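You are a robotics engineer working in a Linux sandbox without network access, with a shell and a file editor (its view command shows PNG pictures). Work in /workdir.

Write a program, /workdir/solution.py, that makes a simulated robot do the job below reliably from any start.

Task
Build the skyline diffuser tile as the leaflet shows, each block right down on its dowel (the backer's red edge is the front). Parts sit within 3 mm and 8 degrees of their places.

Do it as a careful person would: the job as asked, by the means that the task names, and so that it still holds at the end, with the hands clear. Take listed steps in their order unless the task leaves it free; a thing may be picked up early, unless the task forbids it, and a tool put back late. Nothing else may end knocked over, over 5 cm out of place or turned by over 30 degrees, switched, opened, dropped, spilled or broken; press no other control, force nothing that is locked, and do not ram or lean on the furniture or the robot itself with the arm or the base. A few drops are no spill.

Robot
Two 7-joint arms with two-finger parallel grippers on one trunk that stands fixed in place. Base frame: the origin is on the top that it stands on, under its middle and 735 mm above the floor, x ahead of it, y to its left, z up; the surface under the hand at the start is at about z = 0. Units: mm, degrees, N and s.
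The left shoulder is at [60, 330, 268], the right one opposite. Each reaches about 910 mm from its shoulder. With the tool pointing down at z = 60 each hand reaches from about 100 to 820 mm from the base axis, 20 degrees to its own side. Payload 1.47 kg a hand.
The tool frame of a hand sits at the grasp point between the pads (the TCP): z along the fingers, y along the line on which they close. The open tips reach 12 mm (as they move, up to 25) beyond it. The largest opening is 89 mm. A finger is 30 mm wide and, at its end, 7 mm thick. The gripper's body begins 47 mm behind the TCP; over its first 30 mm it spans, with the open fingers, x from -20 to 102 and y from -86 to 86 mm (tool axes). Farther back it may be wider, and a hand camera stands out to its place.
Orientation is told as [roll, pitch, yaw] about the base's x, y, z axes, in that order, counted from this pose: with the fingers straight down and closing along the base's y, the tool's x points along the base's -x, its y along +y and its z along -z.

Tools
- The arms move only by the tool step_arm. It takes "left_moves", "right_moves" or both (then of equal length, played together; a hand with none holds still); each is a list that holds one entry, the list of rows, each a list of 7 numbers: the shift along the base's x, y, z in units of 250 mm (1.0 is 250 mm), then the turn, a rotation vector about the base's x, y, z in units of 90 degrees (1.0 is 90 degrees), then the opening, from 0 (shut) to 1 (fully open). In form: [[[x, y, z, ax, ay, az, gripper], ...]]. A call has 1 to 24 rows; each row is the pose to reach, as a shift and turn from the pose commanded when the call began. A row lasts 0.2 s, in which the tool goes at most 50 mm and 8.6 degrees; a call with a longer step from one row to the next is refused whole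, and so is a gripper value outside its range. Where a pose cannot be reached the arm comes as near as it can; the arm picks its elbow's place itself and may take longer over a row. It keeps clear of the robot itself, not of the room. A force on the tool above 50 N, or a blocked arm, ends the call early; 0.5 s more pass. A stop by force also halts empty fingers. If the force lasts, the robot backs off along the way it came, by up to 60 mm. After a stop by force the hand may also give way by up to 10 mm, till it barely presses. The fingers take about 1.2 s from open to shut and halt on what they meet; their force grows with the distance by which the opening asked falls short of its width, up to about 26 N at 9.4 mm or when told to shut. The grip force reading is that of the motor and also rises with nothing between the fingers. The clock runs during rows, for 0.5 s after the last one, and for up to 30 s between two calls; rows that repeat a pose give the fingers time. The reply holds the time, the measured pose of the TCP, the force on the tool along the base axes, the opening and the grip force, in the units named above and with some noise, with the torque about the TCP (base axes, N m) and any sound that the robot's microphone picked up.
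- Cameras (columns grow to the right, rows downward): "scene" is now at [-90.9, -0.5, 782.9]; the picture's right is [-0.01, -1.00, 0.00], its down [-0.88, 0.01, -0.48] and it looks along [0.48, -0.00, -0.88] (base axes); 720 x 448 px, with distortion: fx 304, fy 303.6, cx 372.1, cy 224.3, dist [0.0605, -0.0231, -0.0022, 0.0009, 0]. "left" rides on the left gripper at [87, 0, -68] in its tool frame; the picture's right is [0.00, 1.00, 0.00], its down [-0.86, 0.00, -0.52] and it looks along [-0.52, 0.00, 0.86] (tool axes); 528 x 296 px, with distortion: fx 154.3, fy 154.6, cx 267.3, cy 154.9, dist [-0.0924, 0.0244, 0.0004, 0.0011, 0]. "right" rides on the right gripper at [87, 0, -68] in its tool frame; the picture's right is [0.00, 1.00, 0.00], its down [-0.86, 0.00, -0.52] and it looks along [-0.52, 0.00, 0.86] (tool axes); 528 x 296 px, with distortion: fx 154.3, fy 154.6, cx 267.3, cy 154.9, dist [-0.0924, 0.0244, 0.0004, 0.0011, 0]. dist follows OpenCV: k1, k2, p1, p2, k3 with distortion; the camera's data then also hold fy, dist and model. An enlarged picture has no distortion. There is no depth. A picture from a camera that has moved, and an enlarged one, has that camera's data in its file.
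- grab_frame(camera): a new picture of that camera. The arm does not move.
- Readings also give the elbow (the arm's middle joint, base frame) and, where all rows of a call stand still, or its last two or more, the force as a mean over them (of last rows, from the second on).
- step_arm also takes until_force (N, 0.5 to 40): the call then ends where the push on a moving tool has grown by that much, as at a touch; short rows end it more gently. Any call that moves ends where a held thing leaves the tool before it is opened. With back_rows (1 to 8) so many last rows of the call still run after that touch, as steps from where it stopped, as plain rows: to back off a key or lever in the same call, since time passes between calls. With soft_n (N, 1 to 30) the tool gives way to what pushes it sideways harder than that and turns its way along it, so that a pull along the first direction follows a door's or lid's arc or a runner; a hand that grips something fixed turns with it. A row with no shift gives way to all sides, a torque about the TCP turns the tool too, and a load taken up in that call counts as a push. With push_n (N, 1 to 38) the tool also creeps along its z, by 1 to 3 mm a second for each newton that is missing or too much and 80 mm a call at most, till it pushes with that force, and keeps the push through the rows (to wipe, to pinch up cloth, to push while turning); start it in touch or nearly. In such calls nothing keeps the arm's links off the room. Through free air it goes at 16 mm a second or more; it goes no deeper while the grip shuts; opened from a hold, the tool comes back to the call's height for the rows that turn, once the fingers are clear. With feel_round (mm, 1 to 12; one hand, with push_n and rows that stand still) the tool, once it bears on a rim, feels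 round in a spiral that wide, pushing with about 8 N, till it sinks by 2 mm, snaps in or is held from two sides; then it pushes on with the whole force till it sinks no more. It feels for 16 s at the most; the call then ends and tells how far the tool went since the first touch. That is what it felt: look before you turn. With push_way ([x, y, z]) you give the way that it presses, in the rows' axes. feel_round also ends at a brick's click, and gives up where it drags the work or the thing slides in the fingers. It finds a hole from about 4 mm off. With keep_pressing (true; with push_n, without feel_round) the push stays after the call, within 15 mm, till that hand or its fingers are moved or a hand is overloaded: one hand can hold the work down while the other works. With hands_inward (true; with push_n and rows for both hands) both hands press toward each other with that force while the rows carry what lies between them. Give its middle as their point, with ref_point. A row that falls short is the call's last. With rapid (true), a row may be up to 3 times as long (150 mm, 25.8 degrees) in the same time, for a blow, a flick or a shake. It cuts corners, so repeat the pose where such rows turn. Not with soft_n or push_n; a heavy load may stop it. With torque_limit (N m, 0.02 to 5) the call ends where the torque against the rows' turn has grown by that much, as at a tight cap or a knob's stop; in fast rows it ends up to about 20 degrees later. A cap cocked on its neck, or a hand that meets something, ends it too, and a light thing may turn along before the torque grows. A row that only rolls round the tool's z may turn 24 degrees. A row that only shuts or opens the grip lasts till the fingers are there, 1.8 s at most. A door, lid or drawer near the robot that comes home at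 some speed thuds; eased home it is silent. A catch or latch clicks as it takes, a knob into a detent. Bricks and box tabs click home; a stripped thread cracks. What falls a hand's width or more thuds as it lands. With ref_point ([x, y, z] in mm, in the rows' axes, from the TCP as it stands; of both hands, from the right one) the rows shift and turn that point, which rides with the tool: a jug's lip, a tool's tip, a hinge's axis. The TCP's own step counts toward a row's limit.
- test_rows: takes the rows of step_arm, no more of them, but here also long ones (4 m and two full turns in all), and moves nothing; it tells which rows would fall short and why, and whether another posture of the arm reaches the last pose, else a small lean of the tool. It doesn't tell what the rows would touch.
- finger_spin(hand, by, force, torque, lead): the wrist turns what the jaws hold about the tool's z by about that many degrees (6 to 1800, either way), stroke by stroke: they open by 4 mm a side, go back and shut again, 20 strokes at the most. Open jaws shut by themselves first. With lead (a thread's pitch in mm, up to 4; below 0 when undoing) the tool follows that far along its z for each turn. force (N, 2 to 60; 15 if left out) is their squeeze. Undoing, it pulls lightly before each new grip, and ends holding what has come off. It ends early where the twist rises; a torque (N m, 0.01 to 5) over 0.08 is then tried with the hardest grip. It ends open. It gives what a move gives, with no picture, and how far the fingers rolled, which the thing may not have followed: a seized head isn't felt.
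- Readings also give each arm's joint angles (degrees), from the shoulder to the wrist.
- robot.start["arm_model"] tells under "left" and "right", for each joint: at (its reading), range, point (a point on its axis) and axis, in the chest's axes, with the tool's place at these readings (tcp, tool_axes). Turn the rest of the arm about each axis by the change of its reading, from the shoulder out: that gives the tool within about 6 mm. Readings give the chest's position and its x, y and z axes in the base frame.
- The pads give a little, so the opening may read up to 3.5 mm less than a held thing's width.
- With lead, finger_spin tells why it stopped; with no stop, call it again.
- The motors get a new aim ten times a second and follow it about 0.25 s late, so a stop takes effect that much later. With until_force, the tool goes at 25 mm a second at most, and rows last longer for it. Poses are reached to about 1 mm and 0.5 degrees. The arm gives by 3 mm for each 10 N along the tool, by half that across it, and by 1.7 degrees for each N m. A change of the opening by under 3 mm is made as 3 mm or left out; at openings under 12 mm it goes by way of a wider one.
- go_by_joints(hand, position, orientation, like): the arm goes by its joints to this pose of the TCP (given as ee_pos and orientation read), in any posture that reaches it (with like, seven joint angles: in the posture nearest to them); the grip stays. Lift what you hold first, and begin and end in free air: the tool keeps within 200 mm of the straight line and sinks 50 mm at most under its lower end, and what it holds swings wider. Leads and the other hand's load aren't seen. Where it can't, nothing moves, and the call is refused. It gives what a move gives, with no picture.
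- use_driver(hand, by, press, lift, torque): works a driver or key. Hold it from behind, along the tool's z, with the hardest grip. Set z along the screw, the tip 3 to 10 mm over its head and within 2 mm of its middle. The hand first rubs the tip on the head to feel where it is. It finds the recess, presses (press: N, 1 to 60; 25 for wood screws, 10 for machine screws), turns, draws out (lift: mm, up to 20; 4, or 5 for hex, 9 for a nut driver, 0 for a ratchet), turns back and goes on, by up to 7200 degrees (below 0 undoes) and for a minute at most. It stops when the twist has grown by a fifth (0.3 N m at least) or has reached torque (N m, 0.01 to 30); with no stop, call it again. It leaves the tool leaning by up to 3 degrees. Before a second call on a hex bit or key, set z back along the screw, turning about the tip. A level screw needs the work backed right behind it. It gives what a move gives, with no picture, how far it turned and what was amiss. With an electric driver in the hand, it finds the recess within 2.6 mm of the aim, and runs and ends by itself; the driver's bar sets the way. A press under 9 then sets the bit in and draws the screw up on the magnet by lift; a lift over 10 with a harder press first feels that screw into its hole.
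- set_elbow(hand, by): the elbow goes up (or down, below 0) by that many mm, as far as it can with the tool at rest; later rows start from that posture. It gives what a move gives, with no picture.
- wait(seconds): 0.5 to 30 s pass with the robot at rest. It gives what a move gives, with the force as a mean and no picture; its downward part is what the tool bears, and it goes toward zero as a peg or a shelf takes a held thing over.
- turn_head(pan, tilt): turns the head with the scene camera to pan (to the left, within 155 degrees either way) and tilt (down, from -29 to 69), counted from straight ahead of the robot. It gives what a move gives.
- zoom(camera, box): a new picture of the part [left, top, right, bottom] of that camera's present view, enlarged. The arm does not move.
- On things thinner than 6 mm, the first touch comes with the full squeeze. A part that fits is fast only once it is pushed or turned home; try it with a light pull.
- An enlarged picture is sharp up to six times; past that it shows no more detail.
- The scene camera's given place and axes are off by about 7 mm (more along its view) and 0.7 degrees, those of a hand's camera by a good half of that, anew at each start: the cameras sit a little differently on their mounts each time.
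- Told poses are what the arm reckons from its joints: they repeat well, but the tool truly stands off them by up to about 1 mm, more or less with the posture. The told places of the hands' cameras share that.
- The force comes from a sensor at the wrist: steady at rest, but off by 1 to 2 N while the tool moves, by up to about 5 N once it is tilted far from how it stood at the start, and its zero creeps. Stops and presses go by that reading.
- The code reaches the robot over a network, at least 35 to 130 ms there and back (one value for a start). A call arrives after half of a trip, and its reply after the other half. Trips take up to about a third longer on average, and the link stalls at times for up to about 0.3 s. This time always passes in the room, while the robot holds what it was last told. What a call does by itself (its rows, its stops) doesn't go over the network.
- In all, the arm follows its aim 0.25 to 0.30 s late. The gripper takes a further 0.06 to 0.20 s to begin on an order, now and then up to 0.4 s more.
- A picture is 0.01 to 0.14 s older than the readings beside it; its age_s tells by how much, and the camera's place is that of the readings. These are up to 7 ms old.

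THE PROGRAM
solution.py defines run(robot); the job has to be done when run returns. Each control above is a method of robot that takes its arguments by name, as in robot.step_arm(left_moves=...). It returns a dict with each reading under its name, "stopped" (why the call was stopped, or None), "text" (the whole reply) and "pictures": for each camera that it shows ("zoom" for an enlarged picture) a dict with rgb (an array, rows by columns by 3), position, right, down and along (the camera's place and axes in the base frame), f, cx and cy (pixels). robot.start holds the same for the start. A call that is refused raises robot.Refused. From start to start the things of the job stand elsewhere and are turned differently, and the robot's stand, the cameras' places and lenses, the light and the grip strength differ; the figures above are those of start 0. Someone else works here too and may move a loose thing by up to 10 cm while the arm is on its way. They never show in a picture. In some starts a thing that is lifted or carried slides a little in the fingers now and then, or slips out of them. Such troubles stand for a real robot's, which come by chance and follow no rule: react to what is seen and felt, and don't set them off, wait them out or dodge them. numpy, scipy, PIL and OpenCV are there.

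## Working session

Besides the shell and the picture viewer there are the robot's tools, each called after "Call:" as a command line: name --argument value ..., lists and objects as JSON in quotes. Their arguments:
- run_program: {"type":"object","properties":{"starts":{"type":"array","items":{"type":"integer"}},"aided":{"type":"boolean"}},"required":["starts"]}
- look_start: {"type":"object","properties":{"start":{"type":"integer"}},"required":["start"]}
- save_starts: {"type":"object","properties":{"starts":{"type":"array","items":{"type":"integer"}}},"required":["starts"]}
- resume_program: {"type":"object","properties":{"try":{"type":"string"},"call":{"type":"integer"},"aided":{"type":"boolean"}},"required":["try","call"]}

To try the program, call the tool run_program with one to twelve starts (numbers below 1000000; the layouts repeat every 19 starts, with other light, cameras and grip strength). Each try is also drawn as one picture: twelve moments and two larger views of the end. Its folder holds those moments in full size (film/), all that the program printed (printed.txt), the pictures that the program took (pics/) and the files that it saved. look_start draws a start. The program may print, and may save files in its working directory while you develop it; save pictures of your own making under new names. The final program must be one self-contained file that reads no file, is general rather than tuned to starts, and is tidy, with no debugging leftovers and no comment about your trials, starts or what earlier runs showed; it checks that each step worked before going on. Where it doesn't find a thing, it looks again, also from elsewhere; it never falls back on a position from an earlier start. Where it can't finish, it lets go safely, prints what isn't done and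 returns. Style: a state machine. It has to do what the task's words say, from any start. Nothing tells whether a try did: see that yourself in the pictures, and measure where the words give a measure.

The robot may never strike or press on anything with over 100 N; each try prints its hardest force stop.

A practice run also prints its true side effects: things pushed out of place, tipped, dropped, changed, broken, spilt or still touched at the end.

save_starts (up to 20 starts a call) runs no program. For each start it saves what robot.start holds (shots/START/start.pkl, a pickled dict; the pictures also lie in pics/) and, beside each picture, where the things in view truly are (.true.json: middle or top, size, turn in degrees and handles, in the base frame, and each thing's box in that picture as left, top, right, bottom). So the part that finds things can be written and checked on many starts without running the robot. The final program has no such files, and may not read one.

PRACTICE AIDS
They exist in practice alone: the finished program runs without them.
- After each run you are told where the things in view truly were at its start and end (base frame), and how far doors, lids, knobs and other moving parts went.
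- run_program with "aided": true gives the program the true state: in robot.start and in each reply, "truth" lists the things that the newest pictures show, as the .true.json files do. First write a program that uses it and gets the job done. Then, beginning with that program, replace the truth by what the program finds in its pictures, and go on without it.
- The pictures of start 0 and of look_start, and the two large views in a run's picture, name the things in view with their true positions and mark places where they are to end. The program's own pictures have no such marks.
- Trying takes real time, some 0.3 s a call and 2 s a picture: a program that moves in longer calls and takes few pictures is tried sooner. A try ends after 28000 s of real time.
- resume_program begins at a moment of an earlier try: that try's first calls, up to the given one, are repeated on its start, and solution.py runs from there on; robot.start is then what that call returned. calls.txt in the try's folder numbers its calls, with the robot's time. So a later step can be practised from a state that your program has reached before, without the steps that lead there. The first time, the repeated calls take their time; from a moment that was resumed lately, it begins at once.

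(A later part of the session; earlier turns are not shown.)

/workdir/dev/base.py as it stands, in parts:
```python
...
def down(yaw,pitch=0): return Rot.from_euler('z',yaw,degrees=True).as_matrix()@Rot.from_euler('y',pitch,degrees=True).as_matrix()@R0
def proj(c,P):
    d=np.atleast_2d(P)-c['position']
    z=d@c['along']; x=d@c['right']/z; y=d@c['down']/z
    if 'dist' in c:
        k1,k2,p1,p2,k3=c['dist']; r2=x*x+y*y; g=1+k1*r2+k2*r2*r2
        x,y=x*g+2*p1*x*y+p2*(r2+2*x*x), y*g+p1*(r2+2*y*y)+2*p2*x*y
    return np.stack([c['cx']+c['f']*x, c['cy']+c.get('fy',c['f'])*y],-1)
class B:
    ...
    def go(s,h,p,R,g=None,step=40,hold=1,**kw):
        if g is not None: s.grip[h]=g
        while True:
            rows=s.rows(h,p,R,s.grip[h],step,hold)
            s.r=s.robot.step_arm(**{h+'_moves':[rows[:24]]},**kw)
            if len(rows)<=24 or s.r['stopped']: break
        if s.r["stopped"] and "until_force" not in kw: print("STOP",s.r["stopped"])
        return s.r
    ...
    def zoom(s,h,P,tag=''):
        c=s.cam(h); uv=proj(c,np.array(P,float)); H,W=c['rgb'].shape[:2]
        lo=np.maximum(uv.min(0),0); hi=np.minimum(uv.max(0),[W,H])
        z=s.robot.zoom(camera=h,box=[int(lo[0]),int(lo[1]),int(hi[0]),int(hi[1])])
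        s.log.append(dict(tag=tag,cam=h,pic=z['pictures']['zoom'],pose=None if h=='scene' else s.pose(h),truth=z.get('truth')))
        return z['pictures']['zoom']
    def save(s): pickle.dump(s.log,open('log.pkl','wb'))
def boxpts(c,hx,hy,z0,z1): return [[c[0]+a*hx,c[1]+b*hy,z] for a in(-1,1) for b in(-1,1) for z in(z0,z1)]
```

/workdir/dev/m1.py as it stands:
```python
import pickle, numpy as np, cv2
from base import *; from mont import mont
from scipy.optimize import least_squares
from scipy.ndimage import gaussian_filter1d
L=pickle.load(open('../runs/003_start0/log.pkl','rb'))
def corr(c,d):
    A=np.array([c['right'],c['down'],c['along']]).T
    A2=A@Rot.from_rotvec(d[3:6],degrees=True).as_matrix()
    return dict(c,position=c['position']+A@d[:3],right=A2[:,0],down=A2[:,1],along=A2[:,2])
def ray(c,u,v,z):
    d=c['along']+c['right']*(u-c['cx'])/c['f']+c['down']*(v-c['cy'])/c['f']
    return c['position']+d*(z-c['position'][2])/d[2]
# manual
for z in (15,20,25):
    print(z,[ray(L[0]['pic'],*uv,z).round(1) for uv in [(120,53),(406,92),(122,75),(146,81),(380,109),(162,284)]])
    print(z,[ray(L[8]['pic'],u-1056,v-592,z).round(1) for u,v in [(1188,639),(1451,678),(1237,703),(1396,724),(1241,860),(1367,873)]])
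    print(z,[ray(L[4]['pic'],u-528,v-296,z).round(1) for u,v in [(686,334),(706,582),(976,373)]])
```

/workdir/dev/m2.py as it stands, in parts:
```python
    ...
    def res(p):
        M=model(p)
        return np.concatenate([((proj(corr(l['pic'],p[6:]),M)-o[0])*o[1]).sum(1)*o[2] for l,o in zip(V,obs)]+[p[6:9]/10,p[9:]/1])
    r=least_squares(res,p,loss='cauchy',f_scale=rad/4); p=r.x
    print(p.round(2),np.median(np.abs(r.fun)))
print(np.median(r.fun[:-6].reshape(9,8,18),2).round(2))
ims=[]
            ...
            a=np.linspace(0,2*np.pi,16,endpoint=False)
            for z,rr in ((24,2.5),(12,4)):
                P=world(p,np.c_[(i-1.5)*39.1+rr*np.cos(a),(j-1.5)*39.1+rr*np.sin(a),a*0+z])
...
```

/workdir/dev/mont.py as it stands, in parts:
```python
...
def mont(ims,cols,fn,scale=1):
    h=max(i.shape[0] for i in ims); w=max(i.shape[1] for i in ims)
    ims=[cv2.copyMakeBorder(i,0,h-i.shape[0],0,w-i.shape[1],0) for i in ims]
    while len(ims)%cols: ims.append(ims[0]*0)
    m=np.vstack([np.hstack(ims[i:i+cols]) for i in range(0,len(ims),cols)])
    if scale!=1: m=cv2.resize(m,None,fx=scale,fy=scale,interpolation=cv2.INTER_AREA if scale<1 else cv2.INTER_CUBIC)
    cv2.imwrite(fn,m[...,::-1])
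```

Call:
run_program --starts '[0]' --aided true

```text
start 0: the program ran to its end; ended at 71 s after 45 calls; force stops 0; side effects: tile brown4 is still touched; pressed on wall front with the arm or base; picture: runs/004_start0/film.png
truly, at the start (base frame, mm): three-inch tile block middle [357.0, 267.0, 38.0], turned -100.0 degrees; one-inch tile block middle [265.0, 200.0, 13.0], turned -128.0 degrees; four-inch tile block middle [463.0, 235.0, 51.0], turned -110.0 degrees; two-inch tile block middle [245.0, 271.0, 25.0], turned -97.0 degrees; four-inch tile block middle [377.0, -244.0, 51.0], turned -75.0 degrees; two-inch tile block middle [235.0, -245.0, 25.0], turned -67.0 degrees; three-inch tile block middle [305.0, -243.0, 38.0], turned -93.0 degrees; one-inch tile block middle [162.0, -78.0, 13.0], turned -114.0 degrees; one-inch tile block middle [362.0, 203.0, 13.0], turned -86.0 degrees; three-inch tile block middle [289.0, 336.0, 38.0], turned -125.0 degrees; two-inch tile block middle [426.0, 173.0, 25.0], turned -88.0 degrees; four-inch tile block middle [475.0, 319.0, 51.0], turned -76.0 degrees; two-inch tile block middle [427.0, -175.0, 25.0], turned -103.0 degrees; four-inch tile block middle [414.0, -340.0, 51.0], turned 19.0 degrees; one-inch tile block middle [225.0, -135.0, 13.0], turned -75.0 degrees; three-inch tile block middle [301.0, -329.0, 38.0], turned -130.0 degrees
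truly, at the end (base frame, mm): three-inch tile block middle [357.0, 267.0, 38.0], turned -100.0 degrees; one-inch tile block middle [265.0, 200.0, 13.0], turned -128.0 degrees; four-inch tile block middle [463.0, 235.0, 51.0], turned -110.0 degrees; two-inch tile block middle [245.0, 271.0, 25.0], turned -97.0 degrees; four-inch tile block middle [377.0, -244.0, 51.0], turned -75.0 degrees; two-inch tile block middle [235.0, -245.0, 25.0], turned -67.0 degrees; three-inch tile block middle [305.0, -243.0, 38.0], turned -93.0 degrees; one-inch tile block middle [162.0, -78.0, 13.0], turned -114.0 degrees; one-inch tile block middle [362.0, 203.0, 13.0], turned -86.0 degrees; three-inch tile block middle [289.0, 336.0, 38.0], turned -125.0 degrees; two-inch tile block middle [426.0, 173.0, 25.0], turned -88.0 degrees; four-inch tile block middle [475.0, 319.0, 51.0], turned -76.0 degrees; two-inch tile block middle [427.0, -175.0, 25.0], turned -103.0 degrees; four-inch tile block middle [414.0, -340.0, 51.0], turned 19.0 degrees; one-inch tile block middle [299.0, -27.0, 299.0], turned -180.0 degrees; three-inch tile block middle [301.0, -329.0, 38.0], turned -130.0 degrees
plate [338.3, 10.1, 36.7] [0.0, -0.3, 0.0]
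plate2 [382.4, 44.4, 36.5] [-0.1, -0.2, 0.2]
dowel [361.4, 26.7, 50.7] [0.0, -0.1, 0.2]
rim [329.4, -74.2, 44.7] [-0.2, -0.1, 0.2]
red [254.6, 19.3, 44.8] [0.3, 0.3, 0.0]
table [189.8, 27.1, 24.7] [0.2, 0.1, 0.6]
time: 51.3
left_ee_pos: [380.0, 330.5, 330.0]
left_orientation: [0.0, -0.1, -0.1]
left_wrist_force: [0.3, 0.4, 0.0]
left_mean force: [0.3, 0.4, -0.04]
left_torque: [-0.05, 0.04, 0.01]
left_gripper_width: 88.8
left_gripper_force: 0.0
left_joint angles: [42.6, -37.8, -30.3, 128.1, -18.0, 85.8, -160.9]
left_elbow: [-28.0, 447.1, 527.1]
right_ee_pos: [225.0, -135.0, 34.9]
right_orientation: [0.0, 0.2, -74.9]
right_wrist_force: [0.1, -0.1, 0.7]
right_mean force: [0.11, 0.01, 0.38]
right_torque: [-0.03, 0.02, 0.0]
right_gripper_width: 37.9
right_gripper_force: 26.0
right_joint angles: [54.9, -15.9, -6.6, 172.2, -4.0, 23.6, -52.9]
right_elbow: [48.1, -358.1, 563.9]
right joints allow a turn about the tool's z of: [250.0, -160.0]
chest position: [-0.1, -0.0, 268.2]
chest axes: [[1.0, 0.0, 0.0], [0.0, 1.0, 0.0], [0.0, 0.0, 1.0]]
head pan, tilt: [-0.4, 61.2]
taken
[300.5, -49.7, 300.3] [157.8, 89.8, 67.8]
STOP stopped in row 8 (left hand): the arm was blocked (forearm on something outside); the commanded pose is now the measured one
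[304.5, 194.0, 335.3] [-8.7, -19.5, -40.0]
[299.9, -49.5, 300.0] [-90.0, 0.3, 179.9]
```

```bash
cd /workdir/dev; python3 -c "
import pickle; from mont import *
L=pickle.load(open('../runs/004_start0/log.pkl','rb'))
import glob
f=[x for x in glob.glob('../runs/004_start0/pics/*_right.png') if '000' not in x.split('/')[-1]]
mont([l['pic']['rgb'] for l in L]+[cv2.imread(f[0])[...,::-1]],3,'/tmp/a.png',.8)
print([l['pic']['f'] for l in L])
"
```

```text
[628.5, 416.7, 385.7, 1545.0, 850.4, 232.9, 1545.0]
```

View /tmp/a.png

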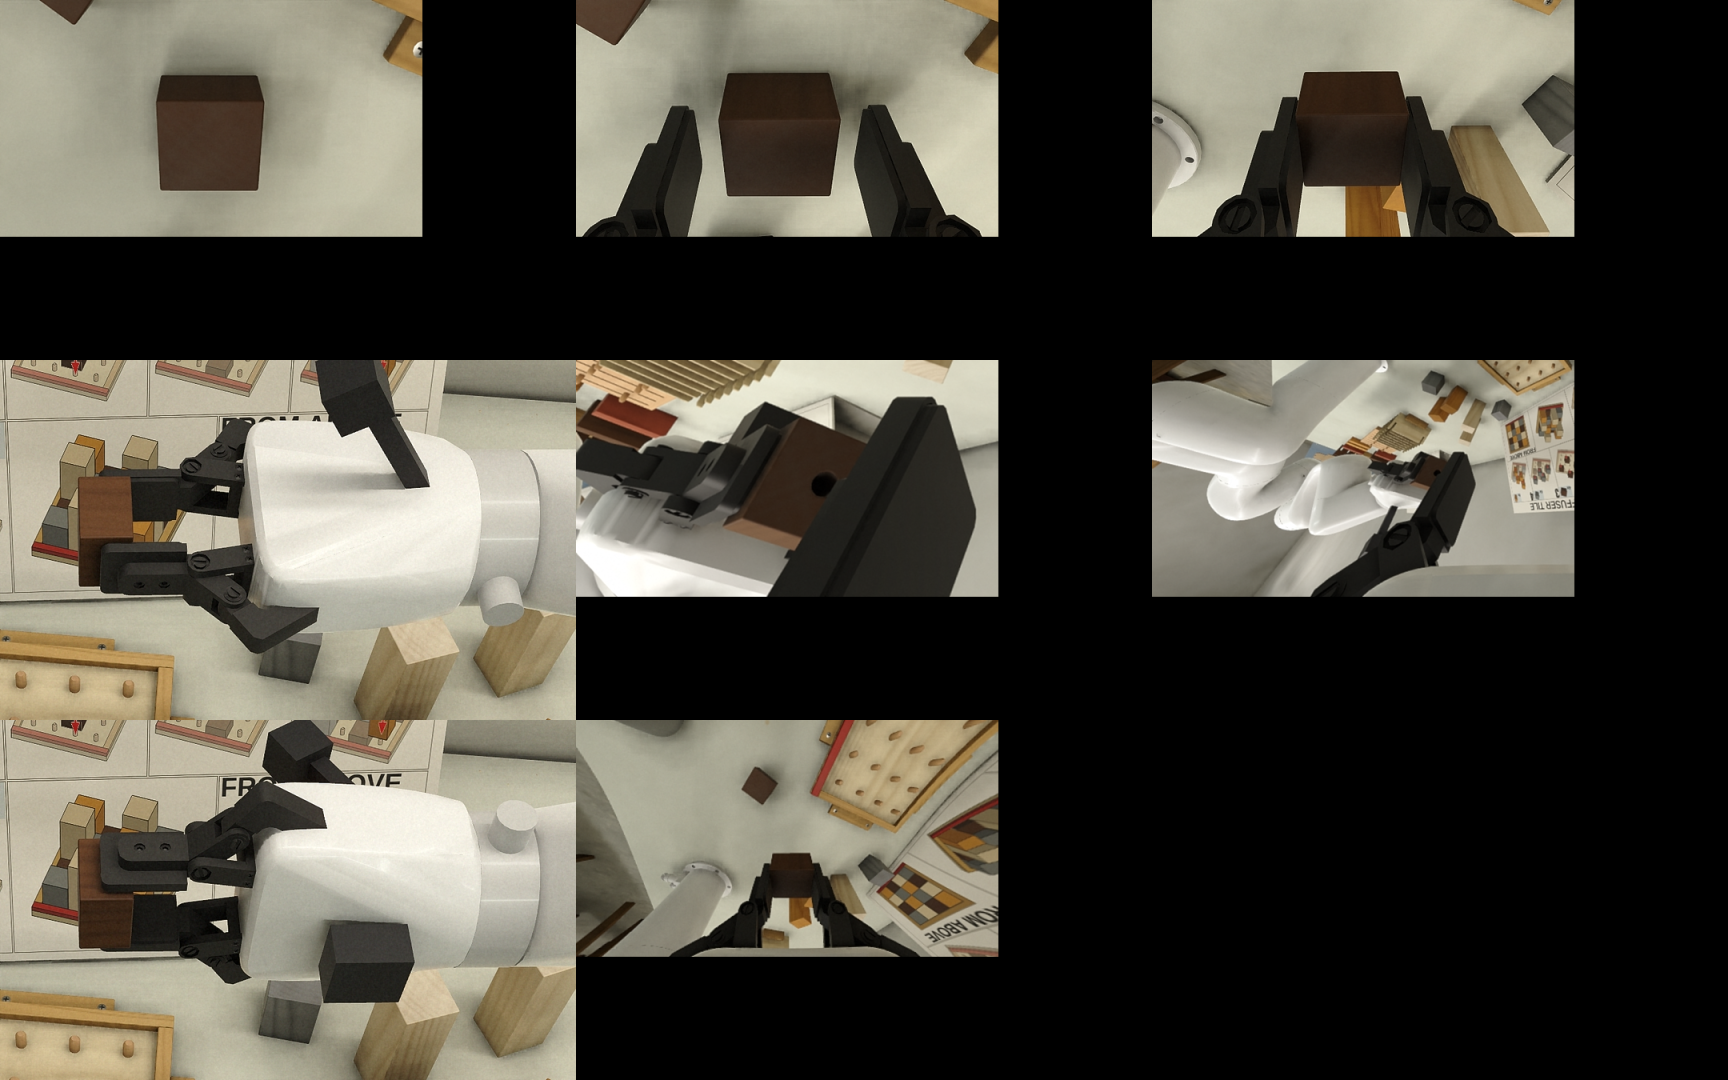

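```bash
cd /workdir/dev; sed -e 's/p\[6:9\]\/10,p\[9:\]\/1\]/p[6:9]\/10,p[9:]\/1,[(p[3]-20)*1000]]/' -e 's/r.fun\[:-6\]/r.fun[:-7]/' -e 's/(24,2.5)/(26,2.5)/' -e 's/39.1/39.3/g' -e 's/^p=np.array.*/np.set_printoptions(suppress=True); p=np.array([339,10,-6.5,20,90,79,0,0,0,0,0,0.])/' m2.py > m3.py; python3 m3.py; cat > m4.py <<'EOF'
import pickle, numpy as np, cv2
from base import *; from mont import mont
L=pickle.load(open('../runs/004_start0/log.pkl','rb'))
ims=[]
for k,zz in ((3,306),(6,300)):
    c=L[k]['pic']
    Y,X=np.meshgrid(np.arange(10,-200,-.25),np.arange(420,180,-.25))
    uv=proj(c,np.c_[X.ravel(),Y.ravel(),X.ravel()*0+zz]).reshape(*X.shape,2).astype('f4')
    im=cv2.remap(c['rgb'],uv[...,0],uv[...,1],cv2.INTER_LINEAR)
    for i in range(0,im.shape[0],40): im[i,::4]=(255,0,0)
    for i in range(0,im.shape[1],40): im[::4,i]=(255,0,0)
    ims.append(im)
mont(ims,2,'/tmp/b.png')
EOF
python3 m4.py
```

```text
[338.92   9.66  -6.64  20.    89.7   78.42  -1.87  -2.61  -0.65   0.35
   0.19   0.34] 0.3990080220379818
[338.83   9.7   -6.59  20.    89.87  78.56  -2.04  -2.79  -0.86   0.36
   0.21   0.33] 0.2570389429508372
[338.83   9.71  -6.56  20.    89.78  78.59  -2.09  -2.81  -0.69   0.37
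   0.22   0.31] 0.24052417998393832
[338.92   9.74  -6.55  20.    89.87  78.85  -2.06  -2.85  -0.92   0.34
   0.21   0.29] 0.19510776682200465
[338.93   9.74  -6.54  20.    89.89  78.89  -2.09  -2.88  -0.96   0.33
   0.22   0.29] 0.24019260468570677
[338.92   9.75  -6.55  20.    89.97  79.01  -2.04  -2.74  -1.14   0.34
   0.21   0.29] 0.2020690837174038
[[ 0.    0.24 -0.16  0.1   0.    0.06  0.45 -0.46]
 [ 0.   -0.03 -0.29  0.43  0.09 -0.2   0.8   0.04]
 [ 0.2  -0.04  0.    0.17  0.24 -0.46  0.38 -0.24]
 [ 0.33  0.27 -0.19 -0.03  0.25  0.    0.65 -0.24]
 [ 0.17  0.07  0.03  0.    0.01  0.43  0.    0.  ]
 [ 0.2  -0.2  -0.01  0.21 -0.21  0.89  0.    0.  ]
 [-0.02  0.02  0.   -0.18 -0.67 -0.39  0.04 -0.49]
 [ 0.24  0.56 -0.21  0.    0.06  0.53  1.24 -0.2 ]
 [ 0.    0.04 -0.21  0.23  0.   -0.07  0.89  0.05]]
```

View /tmp/a.png

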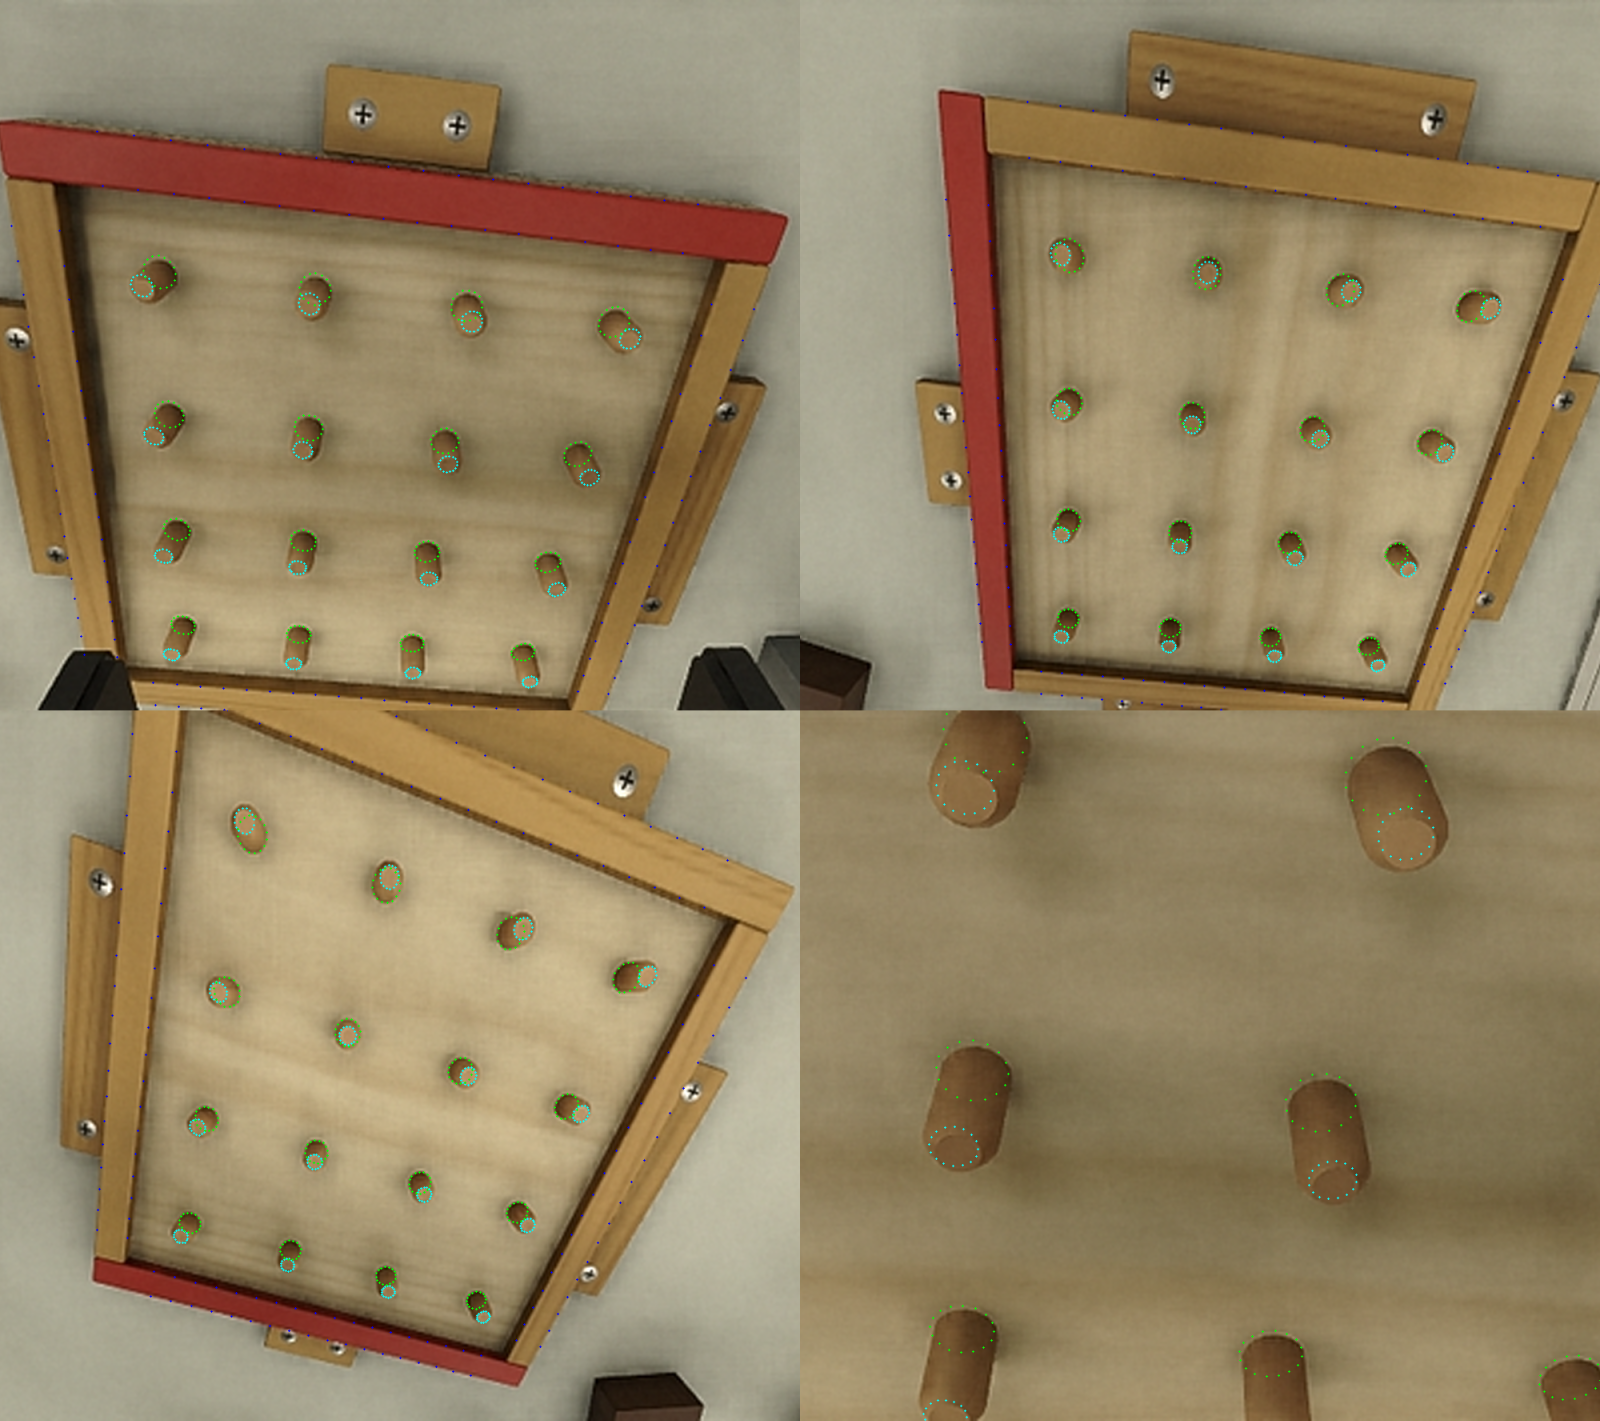

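View /tmp/b.png

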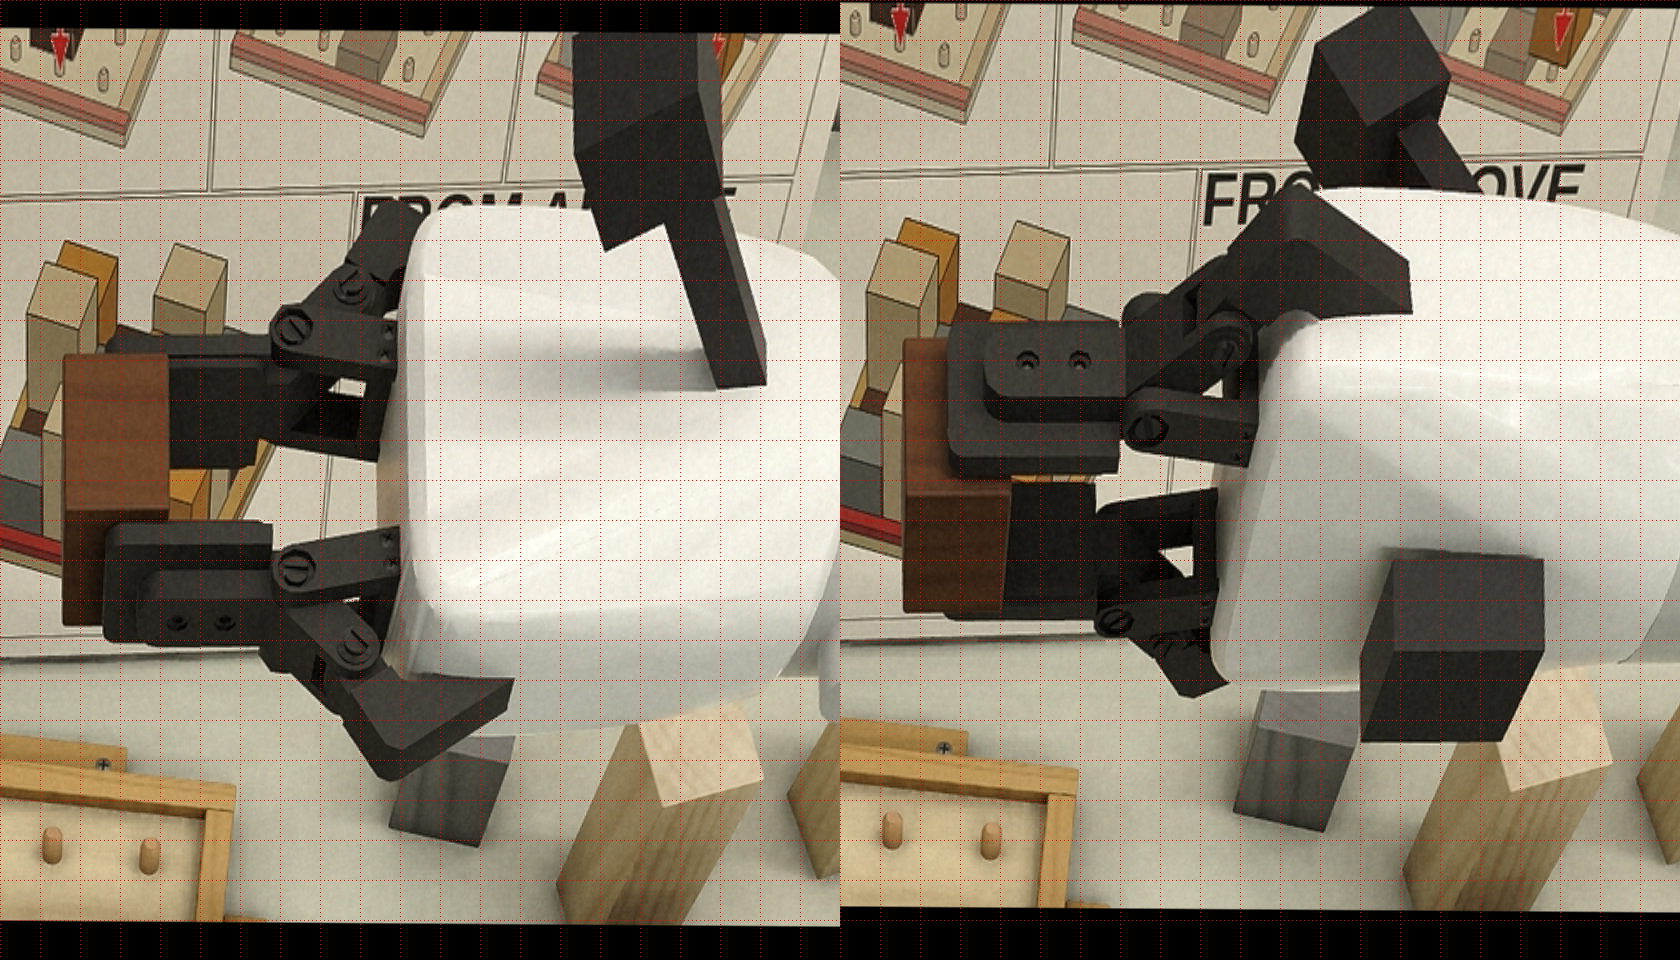

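```bash
cd /workdir/dev; cat > m5.py <<'EOF'
import pickle, numpy as np, cv2, json
from base import *; from mont import mont
ims=[]
for i in range(19):
    s=pickle.load(open(f'../shots/{i}/start.pkl','rb'))
    T=json.load(open(f'../shots/{i}/pics/000_scene.true.json'))['things']
    P=np.array([t['centre'][:2] for t in T]); D=np.linalg.norm(P[:,None]-P[None],axis=2)+np.eye(len(P))*999
    print(i,len(T),'dmin %.0f'%D.min(),P.min(0),P.max(0),np.int32(s['left_ee_pos']),np.int32(s['left_elbow']),np.int32(s['right_ee_pos']),np.int32(s['right_elbow']),s['head pan, tilt'],np.abs(s['left_orientation']+s['right_orientation']).max(),int(s['left_joint angles'][6]),int(s['right_joint angles'][6]))
    c=s['pictures']['scene']
    Y,X=np.meshgrid(np.arange(800,-700,-4.),np.arange(900,-100,-4.))
    uv=proj(c,np.c_[X.ravel(),Y.ravel(),X.ravel()*0]).reshape(*X.shape,2).astype('f4')
    im=cv2.remap(c['rgb'],uv[...,0],uv[...,1],cv2.INTER_LINEAR)
    im[::25,::3]=(255,0,0); im[::3,::25]=(255,0,0)
    cv2.putText(im,str(i),(5,20),0,.7,(0,0,255),2)
    ims.append(im)
mont(ims,4,'/tmp/b.png')
EOF
python3 m5.py
```

```text
0 16 dmin 64 [ 162. -340.] [475. 336.] [352 171 331] [  5 419 547] [ 441 -140  272] [  80 -363  563] [-0.4, 61.2] 0.1 -143 -146
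1 16 dmin 65 [ 182. -347.] [562. 357.] [393 243 287] [ 38 481 524] [ 376 -107  320] [  44 -376  561] [-3.3, 59.6] 0.1 -141 -140
2 16 dmin 70 [ 184. -355.] [515. 345.] [395 241 279] [ 40 479 523] [ 445 -125  286] [  74 -335  564] [3.1, 59.6] 0.1 -141 -150
3 16 dmin 64 [ 103. -311.] [589. 330.] [400 232 301] [ 45 468 531] [ 436 -154  282] [  73 -378  562] [0.5, 60.9] 0.0 -142 -146
4 16 dmin 79 [ 111. -342.] [491. 361.] [404 224 279] [ 49 462 534] [ 420 -193  310] [  56 -415  553] [-1.9, 62.2] 0.1 -142 -146
5 16 dmin 60 [ 164. -311.] [486. 400.] [407 218 268] [ 55 458 536] [ 433 -161  247] [  73 -379  561] [2.4, 60.5] 0.1 -142 -146
6 16 dmin 61 [ 101. -315.] [464. 454.] [336 317 347] [ 87 592 405] [382 -86 336] [  48 -351  565] [13.2, 58.3] 0.1 -124 -141
7 16 dmin 68 [ 192. -306.] [574. 343.] [393 244 336] [ 39 475 527] [ 434 -158  253] [  75 -379  561] [2.6, 58.2] 0.0 -143 -146
8 16 dmin 69 [ 168. -374.] [472. 345.] [411 211 278] [ 56 449 541] [ 424 -187  274] [  60 -408  554] [-5.6, 63.1] 0.3 -142 -145
9 16 dmin 61 [  22. -342.] [458. 315.] [369 128 331] [ 25 379 559] [ 355 -163  317] [  20 -426  546] [-8.7, 66.7] 0.0 -143 -139
10 16 dmin 65 [ 115. -466.] [457. 280.] [387  57 347] [ 58 327 566] [ 549 -330  215] [ 141 -425  538] [-5.5, 62.9] 0.0 -140 -162
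11 16 dmin 58 [ 127. -380.] [515. 345.] [369 128 339] [ 23 377 559] [ 348 -177  343] [  21 -445  540] [-1.2, 61.8] 0.0 -143 -138
12 16 dmin 58 [ 155. -327.] [561. 329.] [350 173 344] [ 30 449 539] [ 436 -154  266] [  75 -376  562] [-3.1, 60.0] 0.1 -136 -146
13 16 dmin 68 [ 152. -337.] [560. 312.] [396 238 278] [ 43 477 526] [ 374 -114  322] [  40 -381  561] [-1.3, 60.1] 0.5 -141 -139
14 16 dmin 59 [ 160. -350.] [544. 321.] [414 206 299] [ 58 443 543] [ 421 -189  256] [  61 -410  555] [-4.3, 61.3] 0.1 -143 -145
15 16 dmin 67 [ 170. -361.] [525. 362.] [426 177 292] [ 72 414 553] [ 438 -149  274] [  76 -372  561] [-2.0, 60.8] 0.1 -143 -146
16 16 dmin 71 [ 140. -365.] [483. 363.] [465 261 258] [111 501 505] [ 374 -112  300] [  42 -379  560] [0.1, 62.2] 0.2 -139 -140
17 16 dmin 59 [ 170. -338.] [490. 355.] [364 145 318] [ 31 413 553] [ 373 -117  308] [  40 -386  560] [0.3, 61.0] 0.1 -139 -139
18 16 dmin 59 [ 134. -368.] [483. 291.] [449 114 244] [ 81 316 565] [ 356 -162  325] [  25 -431  546] [0.1, 62.4] 0.1 -151 -138
```

View /tmp/b.png

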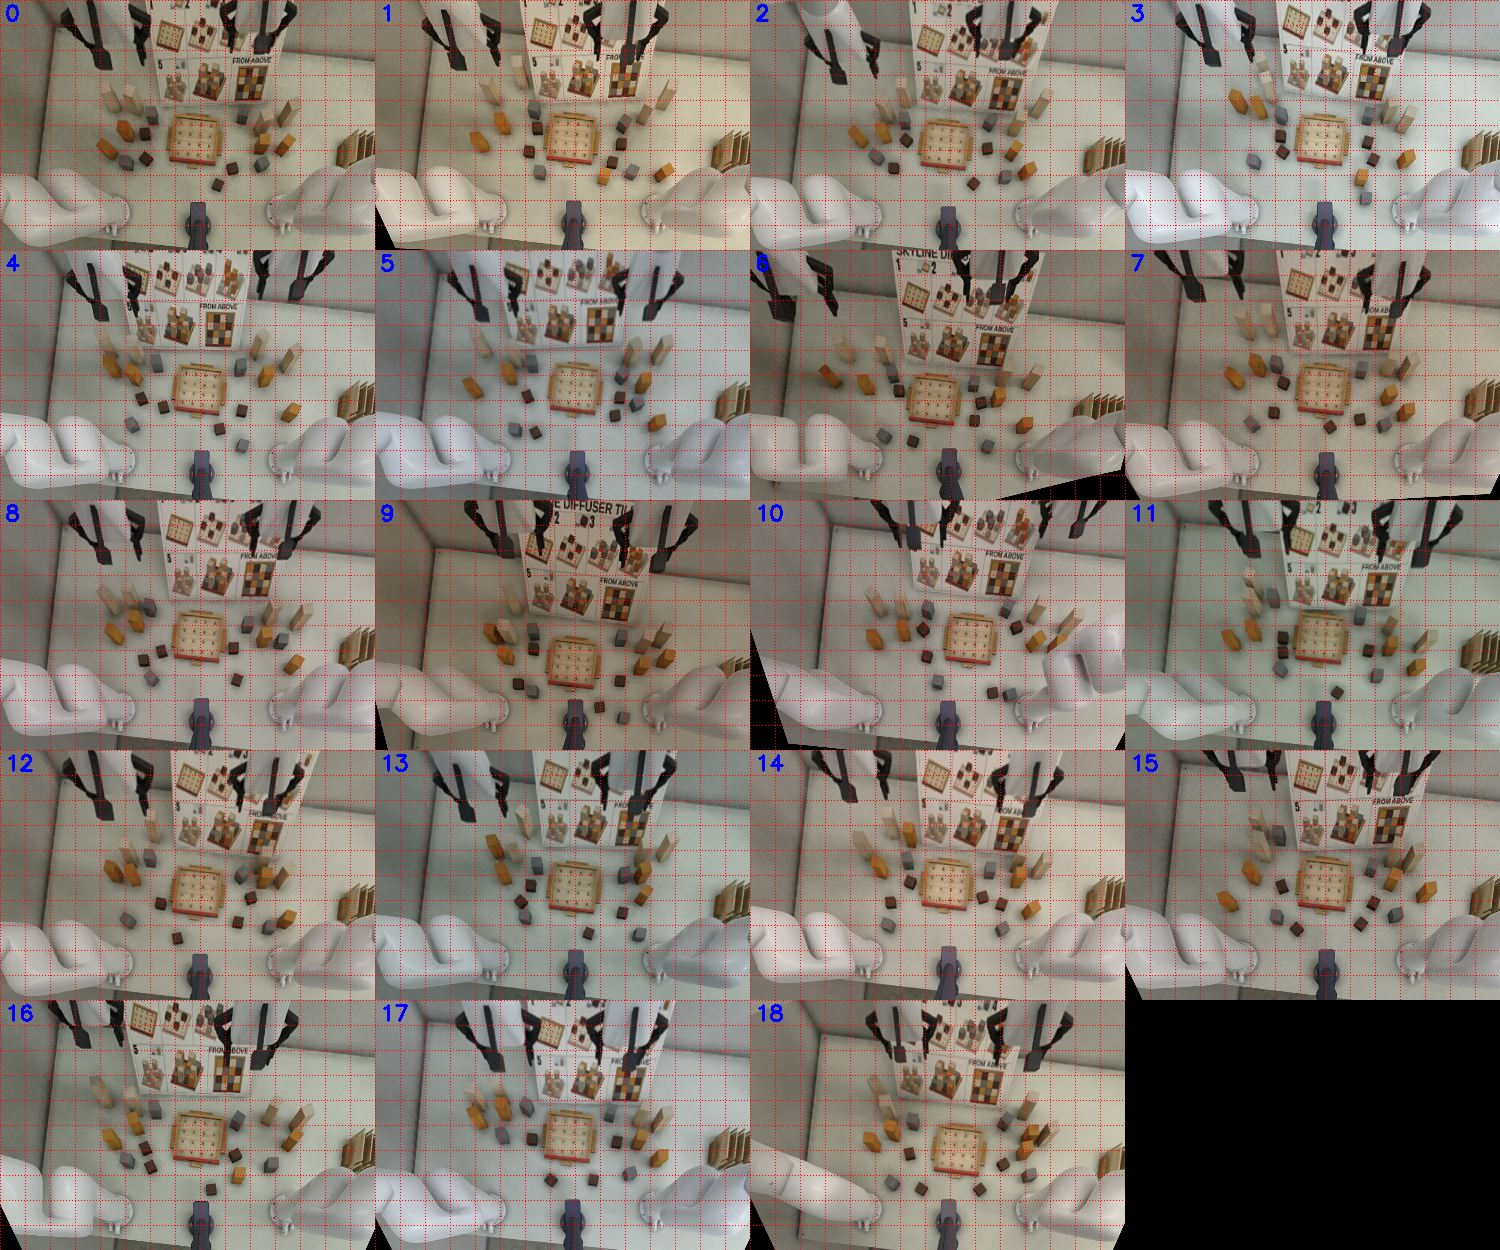

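```bash
cd /workdir/dev; cat > m6.py <<'EOF'
import pickle, numpy as np, cv2, json
from base import *; from mont import mont
np.set_printoptions(suppress=True,precision=2,linewidth=160)
def samp(img,xy): return cv2.remap(img,xy[None,:,0].astype('f4'),xy[None,:,1].astype('f4'),cv2.INTER_LINEAR)[0]
S={}
tabs=[]
for i in range(19):
    s=pickle.load(open(f'../shots/{i}/start.pkl','rb'))
    T=json.load(open(f'../shots/{i}/pics/000_scene.true.json'))['things']
    for cam in ('scene','left','right'):
        c=s['pictures'][cam]; img=c['rgb'].astype('f4')
        X,Y=np.meshgrid(np.arange(130,450,10.),np.arange(-400,400,10.))
        uv=proj(c,np.c_[X.ravel(),Y.ravel(),X.ravel()*0]); ok=(uv>0).all(1)&(uv<img.shape[1::-1]).all(1)
        v=samp(img,uv[ok]); v=v[v.min(1)>.72*v.max(1)]; v=v[v[:,1]>np.percentile(v[:,1],40)]; tab=np.median(v,0); tabs.append(tab)
        for t in T:
            h=t['size'][2]
            uv=proj(c,np.array([[*t['centre'][:2],h]]))
            if (uv<10).any() or (uv>np.array(img.shape[1::-1])-10).any() or (cam!='scene' and (uv[0,1]>170 or abs(uv[0,0]-267)>150)): continue
            col=np.log(samp(cv2.blur(img,(3,3)),uv)[0]/tab)
            S.setdefault((h,cam=='scene'),[]).append([col.mean(),col[0]-col[1],col[1]-col[2]])
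print(np.percentile(tabs,[0,50,100],axis=0))
for k in sorted(S): print(k,len(S[k]),np.percentile(S[k],[3,20,50,80,97],axis=0).T.tolist().__repr__()[:0],*np.percentile(S[k],[3,20,50,80,97],axis=0).T)
ims=[]
for f in ['002_start0/pics/004','002_start4/pics/004','002_start4/pics/003','002_start4/pics/002']:
    img=cv2.imread(f'../runs/{f}_zoom.png')[...,::-1].astype('f4')
    v=img[::4,::4].reshape(-1,3); v=v[v.min(1)>.72*v.max(1)]; v=v[v[:,1]>np.percentile(v[:,1],40)]; tab=np.median(v,0)
    l=np.log((cv2.GaussianBlur(img,(0,0),1)+1)/tab)
    ims+= [img.astype('u1'),np.dstack([128+400*(l[...,0]-l[...,1]),200+130*l.mean(2),128+300*(l[...,1]-l[...,2])]).clip(0,255).astype('u1')]
mont(ims[:4]+ims[6:],2,'/tmp/a.png')
EOF
python3 m6.py
```

```text
[[130.07 123.83 107.06]
 [163.5  162.02 147.  ]
 [211.37 212.23 203.02]]
(25.0, False) 61  [-1.28 -1.15 -0.98 -0.91 -0.84] [0.22 0.24 0.27 0.3  0.34] [0.08 0.11 0.14 0.18 0.25]
(25.0, True) 76  [-1.36 -1.24 -1.11 -1.03 -0.31] [0.02 0.27 0.29 0.32 0.35] [0.01 0.15 0.18 0.21 0.26]
(51.0, False) 64  [-0.64 -0.52 -0.48 -0.43 -0.37] [-0.04 -0.03 -0.01  0.    0.02] [-0.1  -0.08 -0.06 -0.05 -0.02]
(51.0, True) 76  [-0.75 -0.59 -0.5  -0.45 -0.33] [-0.03 -0.02 -0.    0.01  0.03] [-0.08 -0.06 -0.05 -0.03 -0.  ]
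(76.0, False) 60  [-0.79 -0.67 -0.55 -0.41 -0.34] [0.29 0.31 0.33 0.35 0.39] [0.51 0.57 0.66 0.72 0.8 ]
(76.0, True) 76  [-0.89 -0.74 -0.59 -0.45 -0.23] [0.09 0.33 0.35 0.38 0.44] [0.13 0.63 0.72 0.77 0.85]
(102.0, False) 66  [-0.24 -0.12 -0.05  0.    0.06] [0.01 0.03 0.05 0.06 0.07] [0.01 0.02 0.04 0.05 0.07]
(102.0, True) 76  [-0.39 -0.2  -0.08 -0.02  0.04] [0.   0.05 0.06 0.07 0.1 ] [0.01 0.05 0.06 0.07 0.16]
```

View /tmp/a.png

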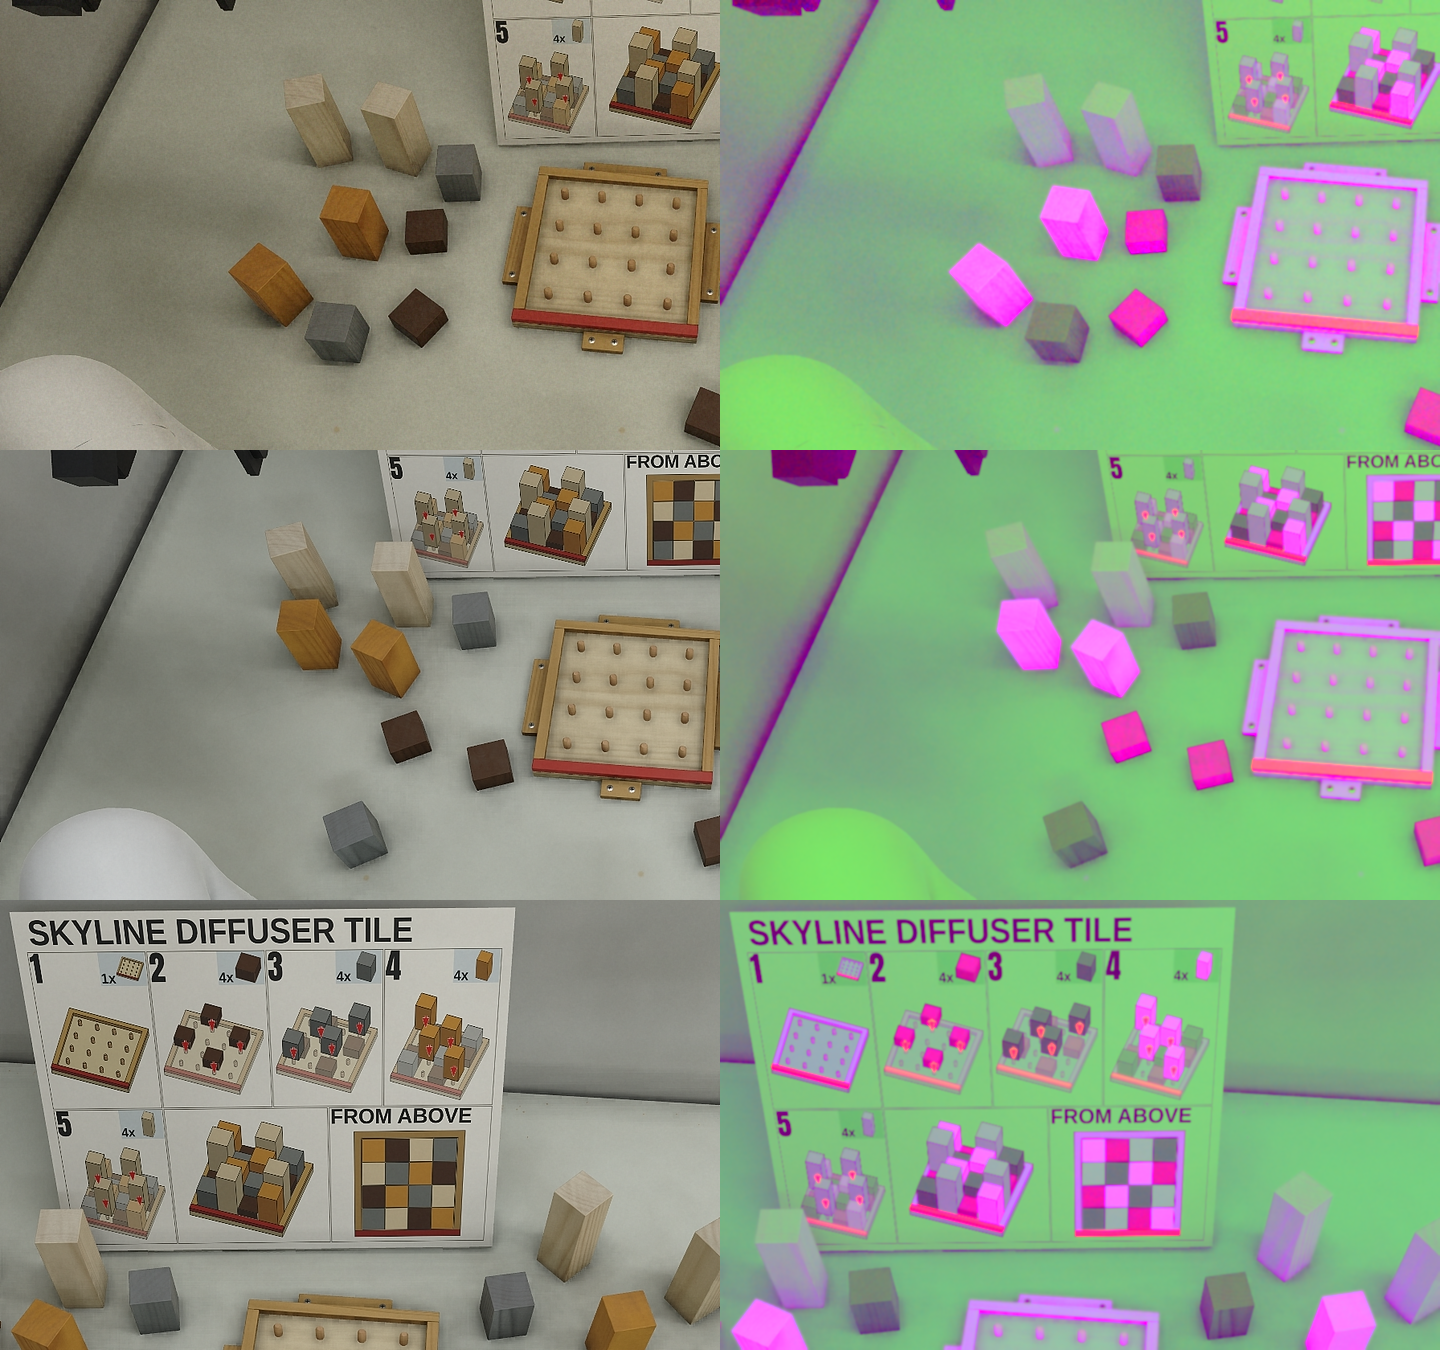

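```bash
cd /workdir; cat dev/base.py > solution.py; cat >> solution.py <<'EOF'
def run(robot):
    b=B(robot); T=robot.start['truth']
    if isinstance(T,dict): T=T.get('things',T)
    out=[]
    SG={'left':1,'right':-1}
    def note(tag): out.append((tag,{k:v for k,v in b.r.items() if k not in('pictures','truth','text')}))
    for h in SG:
        b.go(h,[400,290*SG[h],330],down(0),g=.6); note('park '+h)
        b.r=robot.set_elbow(hand=h,by=150); note('elbow '+h); out.append(('txt',b.r['text'].splitlines()[-1]))
    b.zoom('scene',[[0,0,0],[0,400,0],[600,480,100],[600,0,100]],'L')
    b.zoom('scene',[[0,0,0],[0,-400,0],[600,-480,100],[600,0,100]],'R')
    b.zoom('scene',[[230,-250,0],[230,250,0],[560,-250,160],[560,250,160]],'leaf')
    import math
    for h in SG:
        s=SG[h]
        C=np.array([325,0,15.])
        for yaw,off,z in [(0,55,150),(90,55,150),(180,55,150)]:
            yaw*=s
            u=np.array([np.cos(np.radians(yaw)),np.sin(np.radians(yaw)),0])
            p=C+u*off; p[2]=z
            b.go(h,p,down(yaw),hold=3); note('cal '+h)
            b.zoom(h,boxpts(C,115,115,0,25),'cal')
        b.go(h,[350,200*s,170],down(90*s)); cur=90
        for t in sorted([t for t in T if t['centre'][1]*s>0],key=lambda t:t['centre'][0]):
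            x,y=t['centre'][:2]
            yaw=(t['yaw']*s+20)%90-20
            if x<200: yaw+=90
            r=b.go(h,[x,y,150],down(yaw*s),hold=2); note('look '+h)
            out.append(('target',t,yaw*s))
            b.zoom(h,boxpts([x,y],75,75,0,t['size'][2]),'blk'); b.log[-1]['target']=t
            if x<200 or x>480:
              for k in (-1,0,1,2):
                yw=(t['yaw']*s+20)%90-20+90*k
                if yw<-40: continue
                dy=(yw-yaw)*s
                rows=[[0,0,0,0,0,dy/2/90,.6],[0,0,0,0,0,dy/90,.6],[0,0,(t['size'][2]+8-150)/250,0,0,dy/90,.6]]
                try:
                    q=robot.test_rows(**{h+'_moves':[rows]}); out.append(('test',h,x,y,yw*s,{k:v for k,v in q.items() if k not in('pictures','truth')}))
                except robot.Refused as e: out.append(('refused',str(e)))
        b.go(h,[350,250*s,200],down(45*s))
        b.go(h,[400,290*s,330],down(0)); note('park '+h)
    b.save(); pickle.dump(out,open('out.pkl','wb'))
EOF
sed -i 's/^    def save(s): pickle.dump(s.log,/    def save(s): pickle.dump(s.log,/' solution.py
```

```text
(no output)
```

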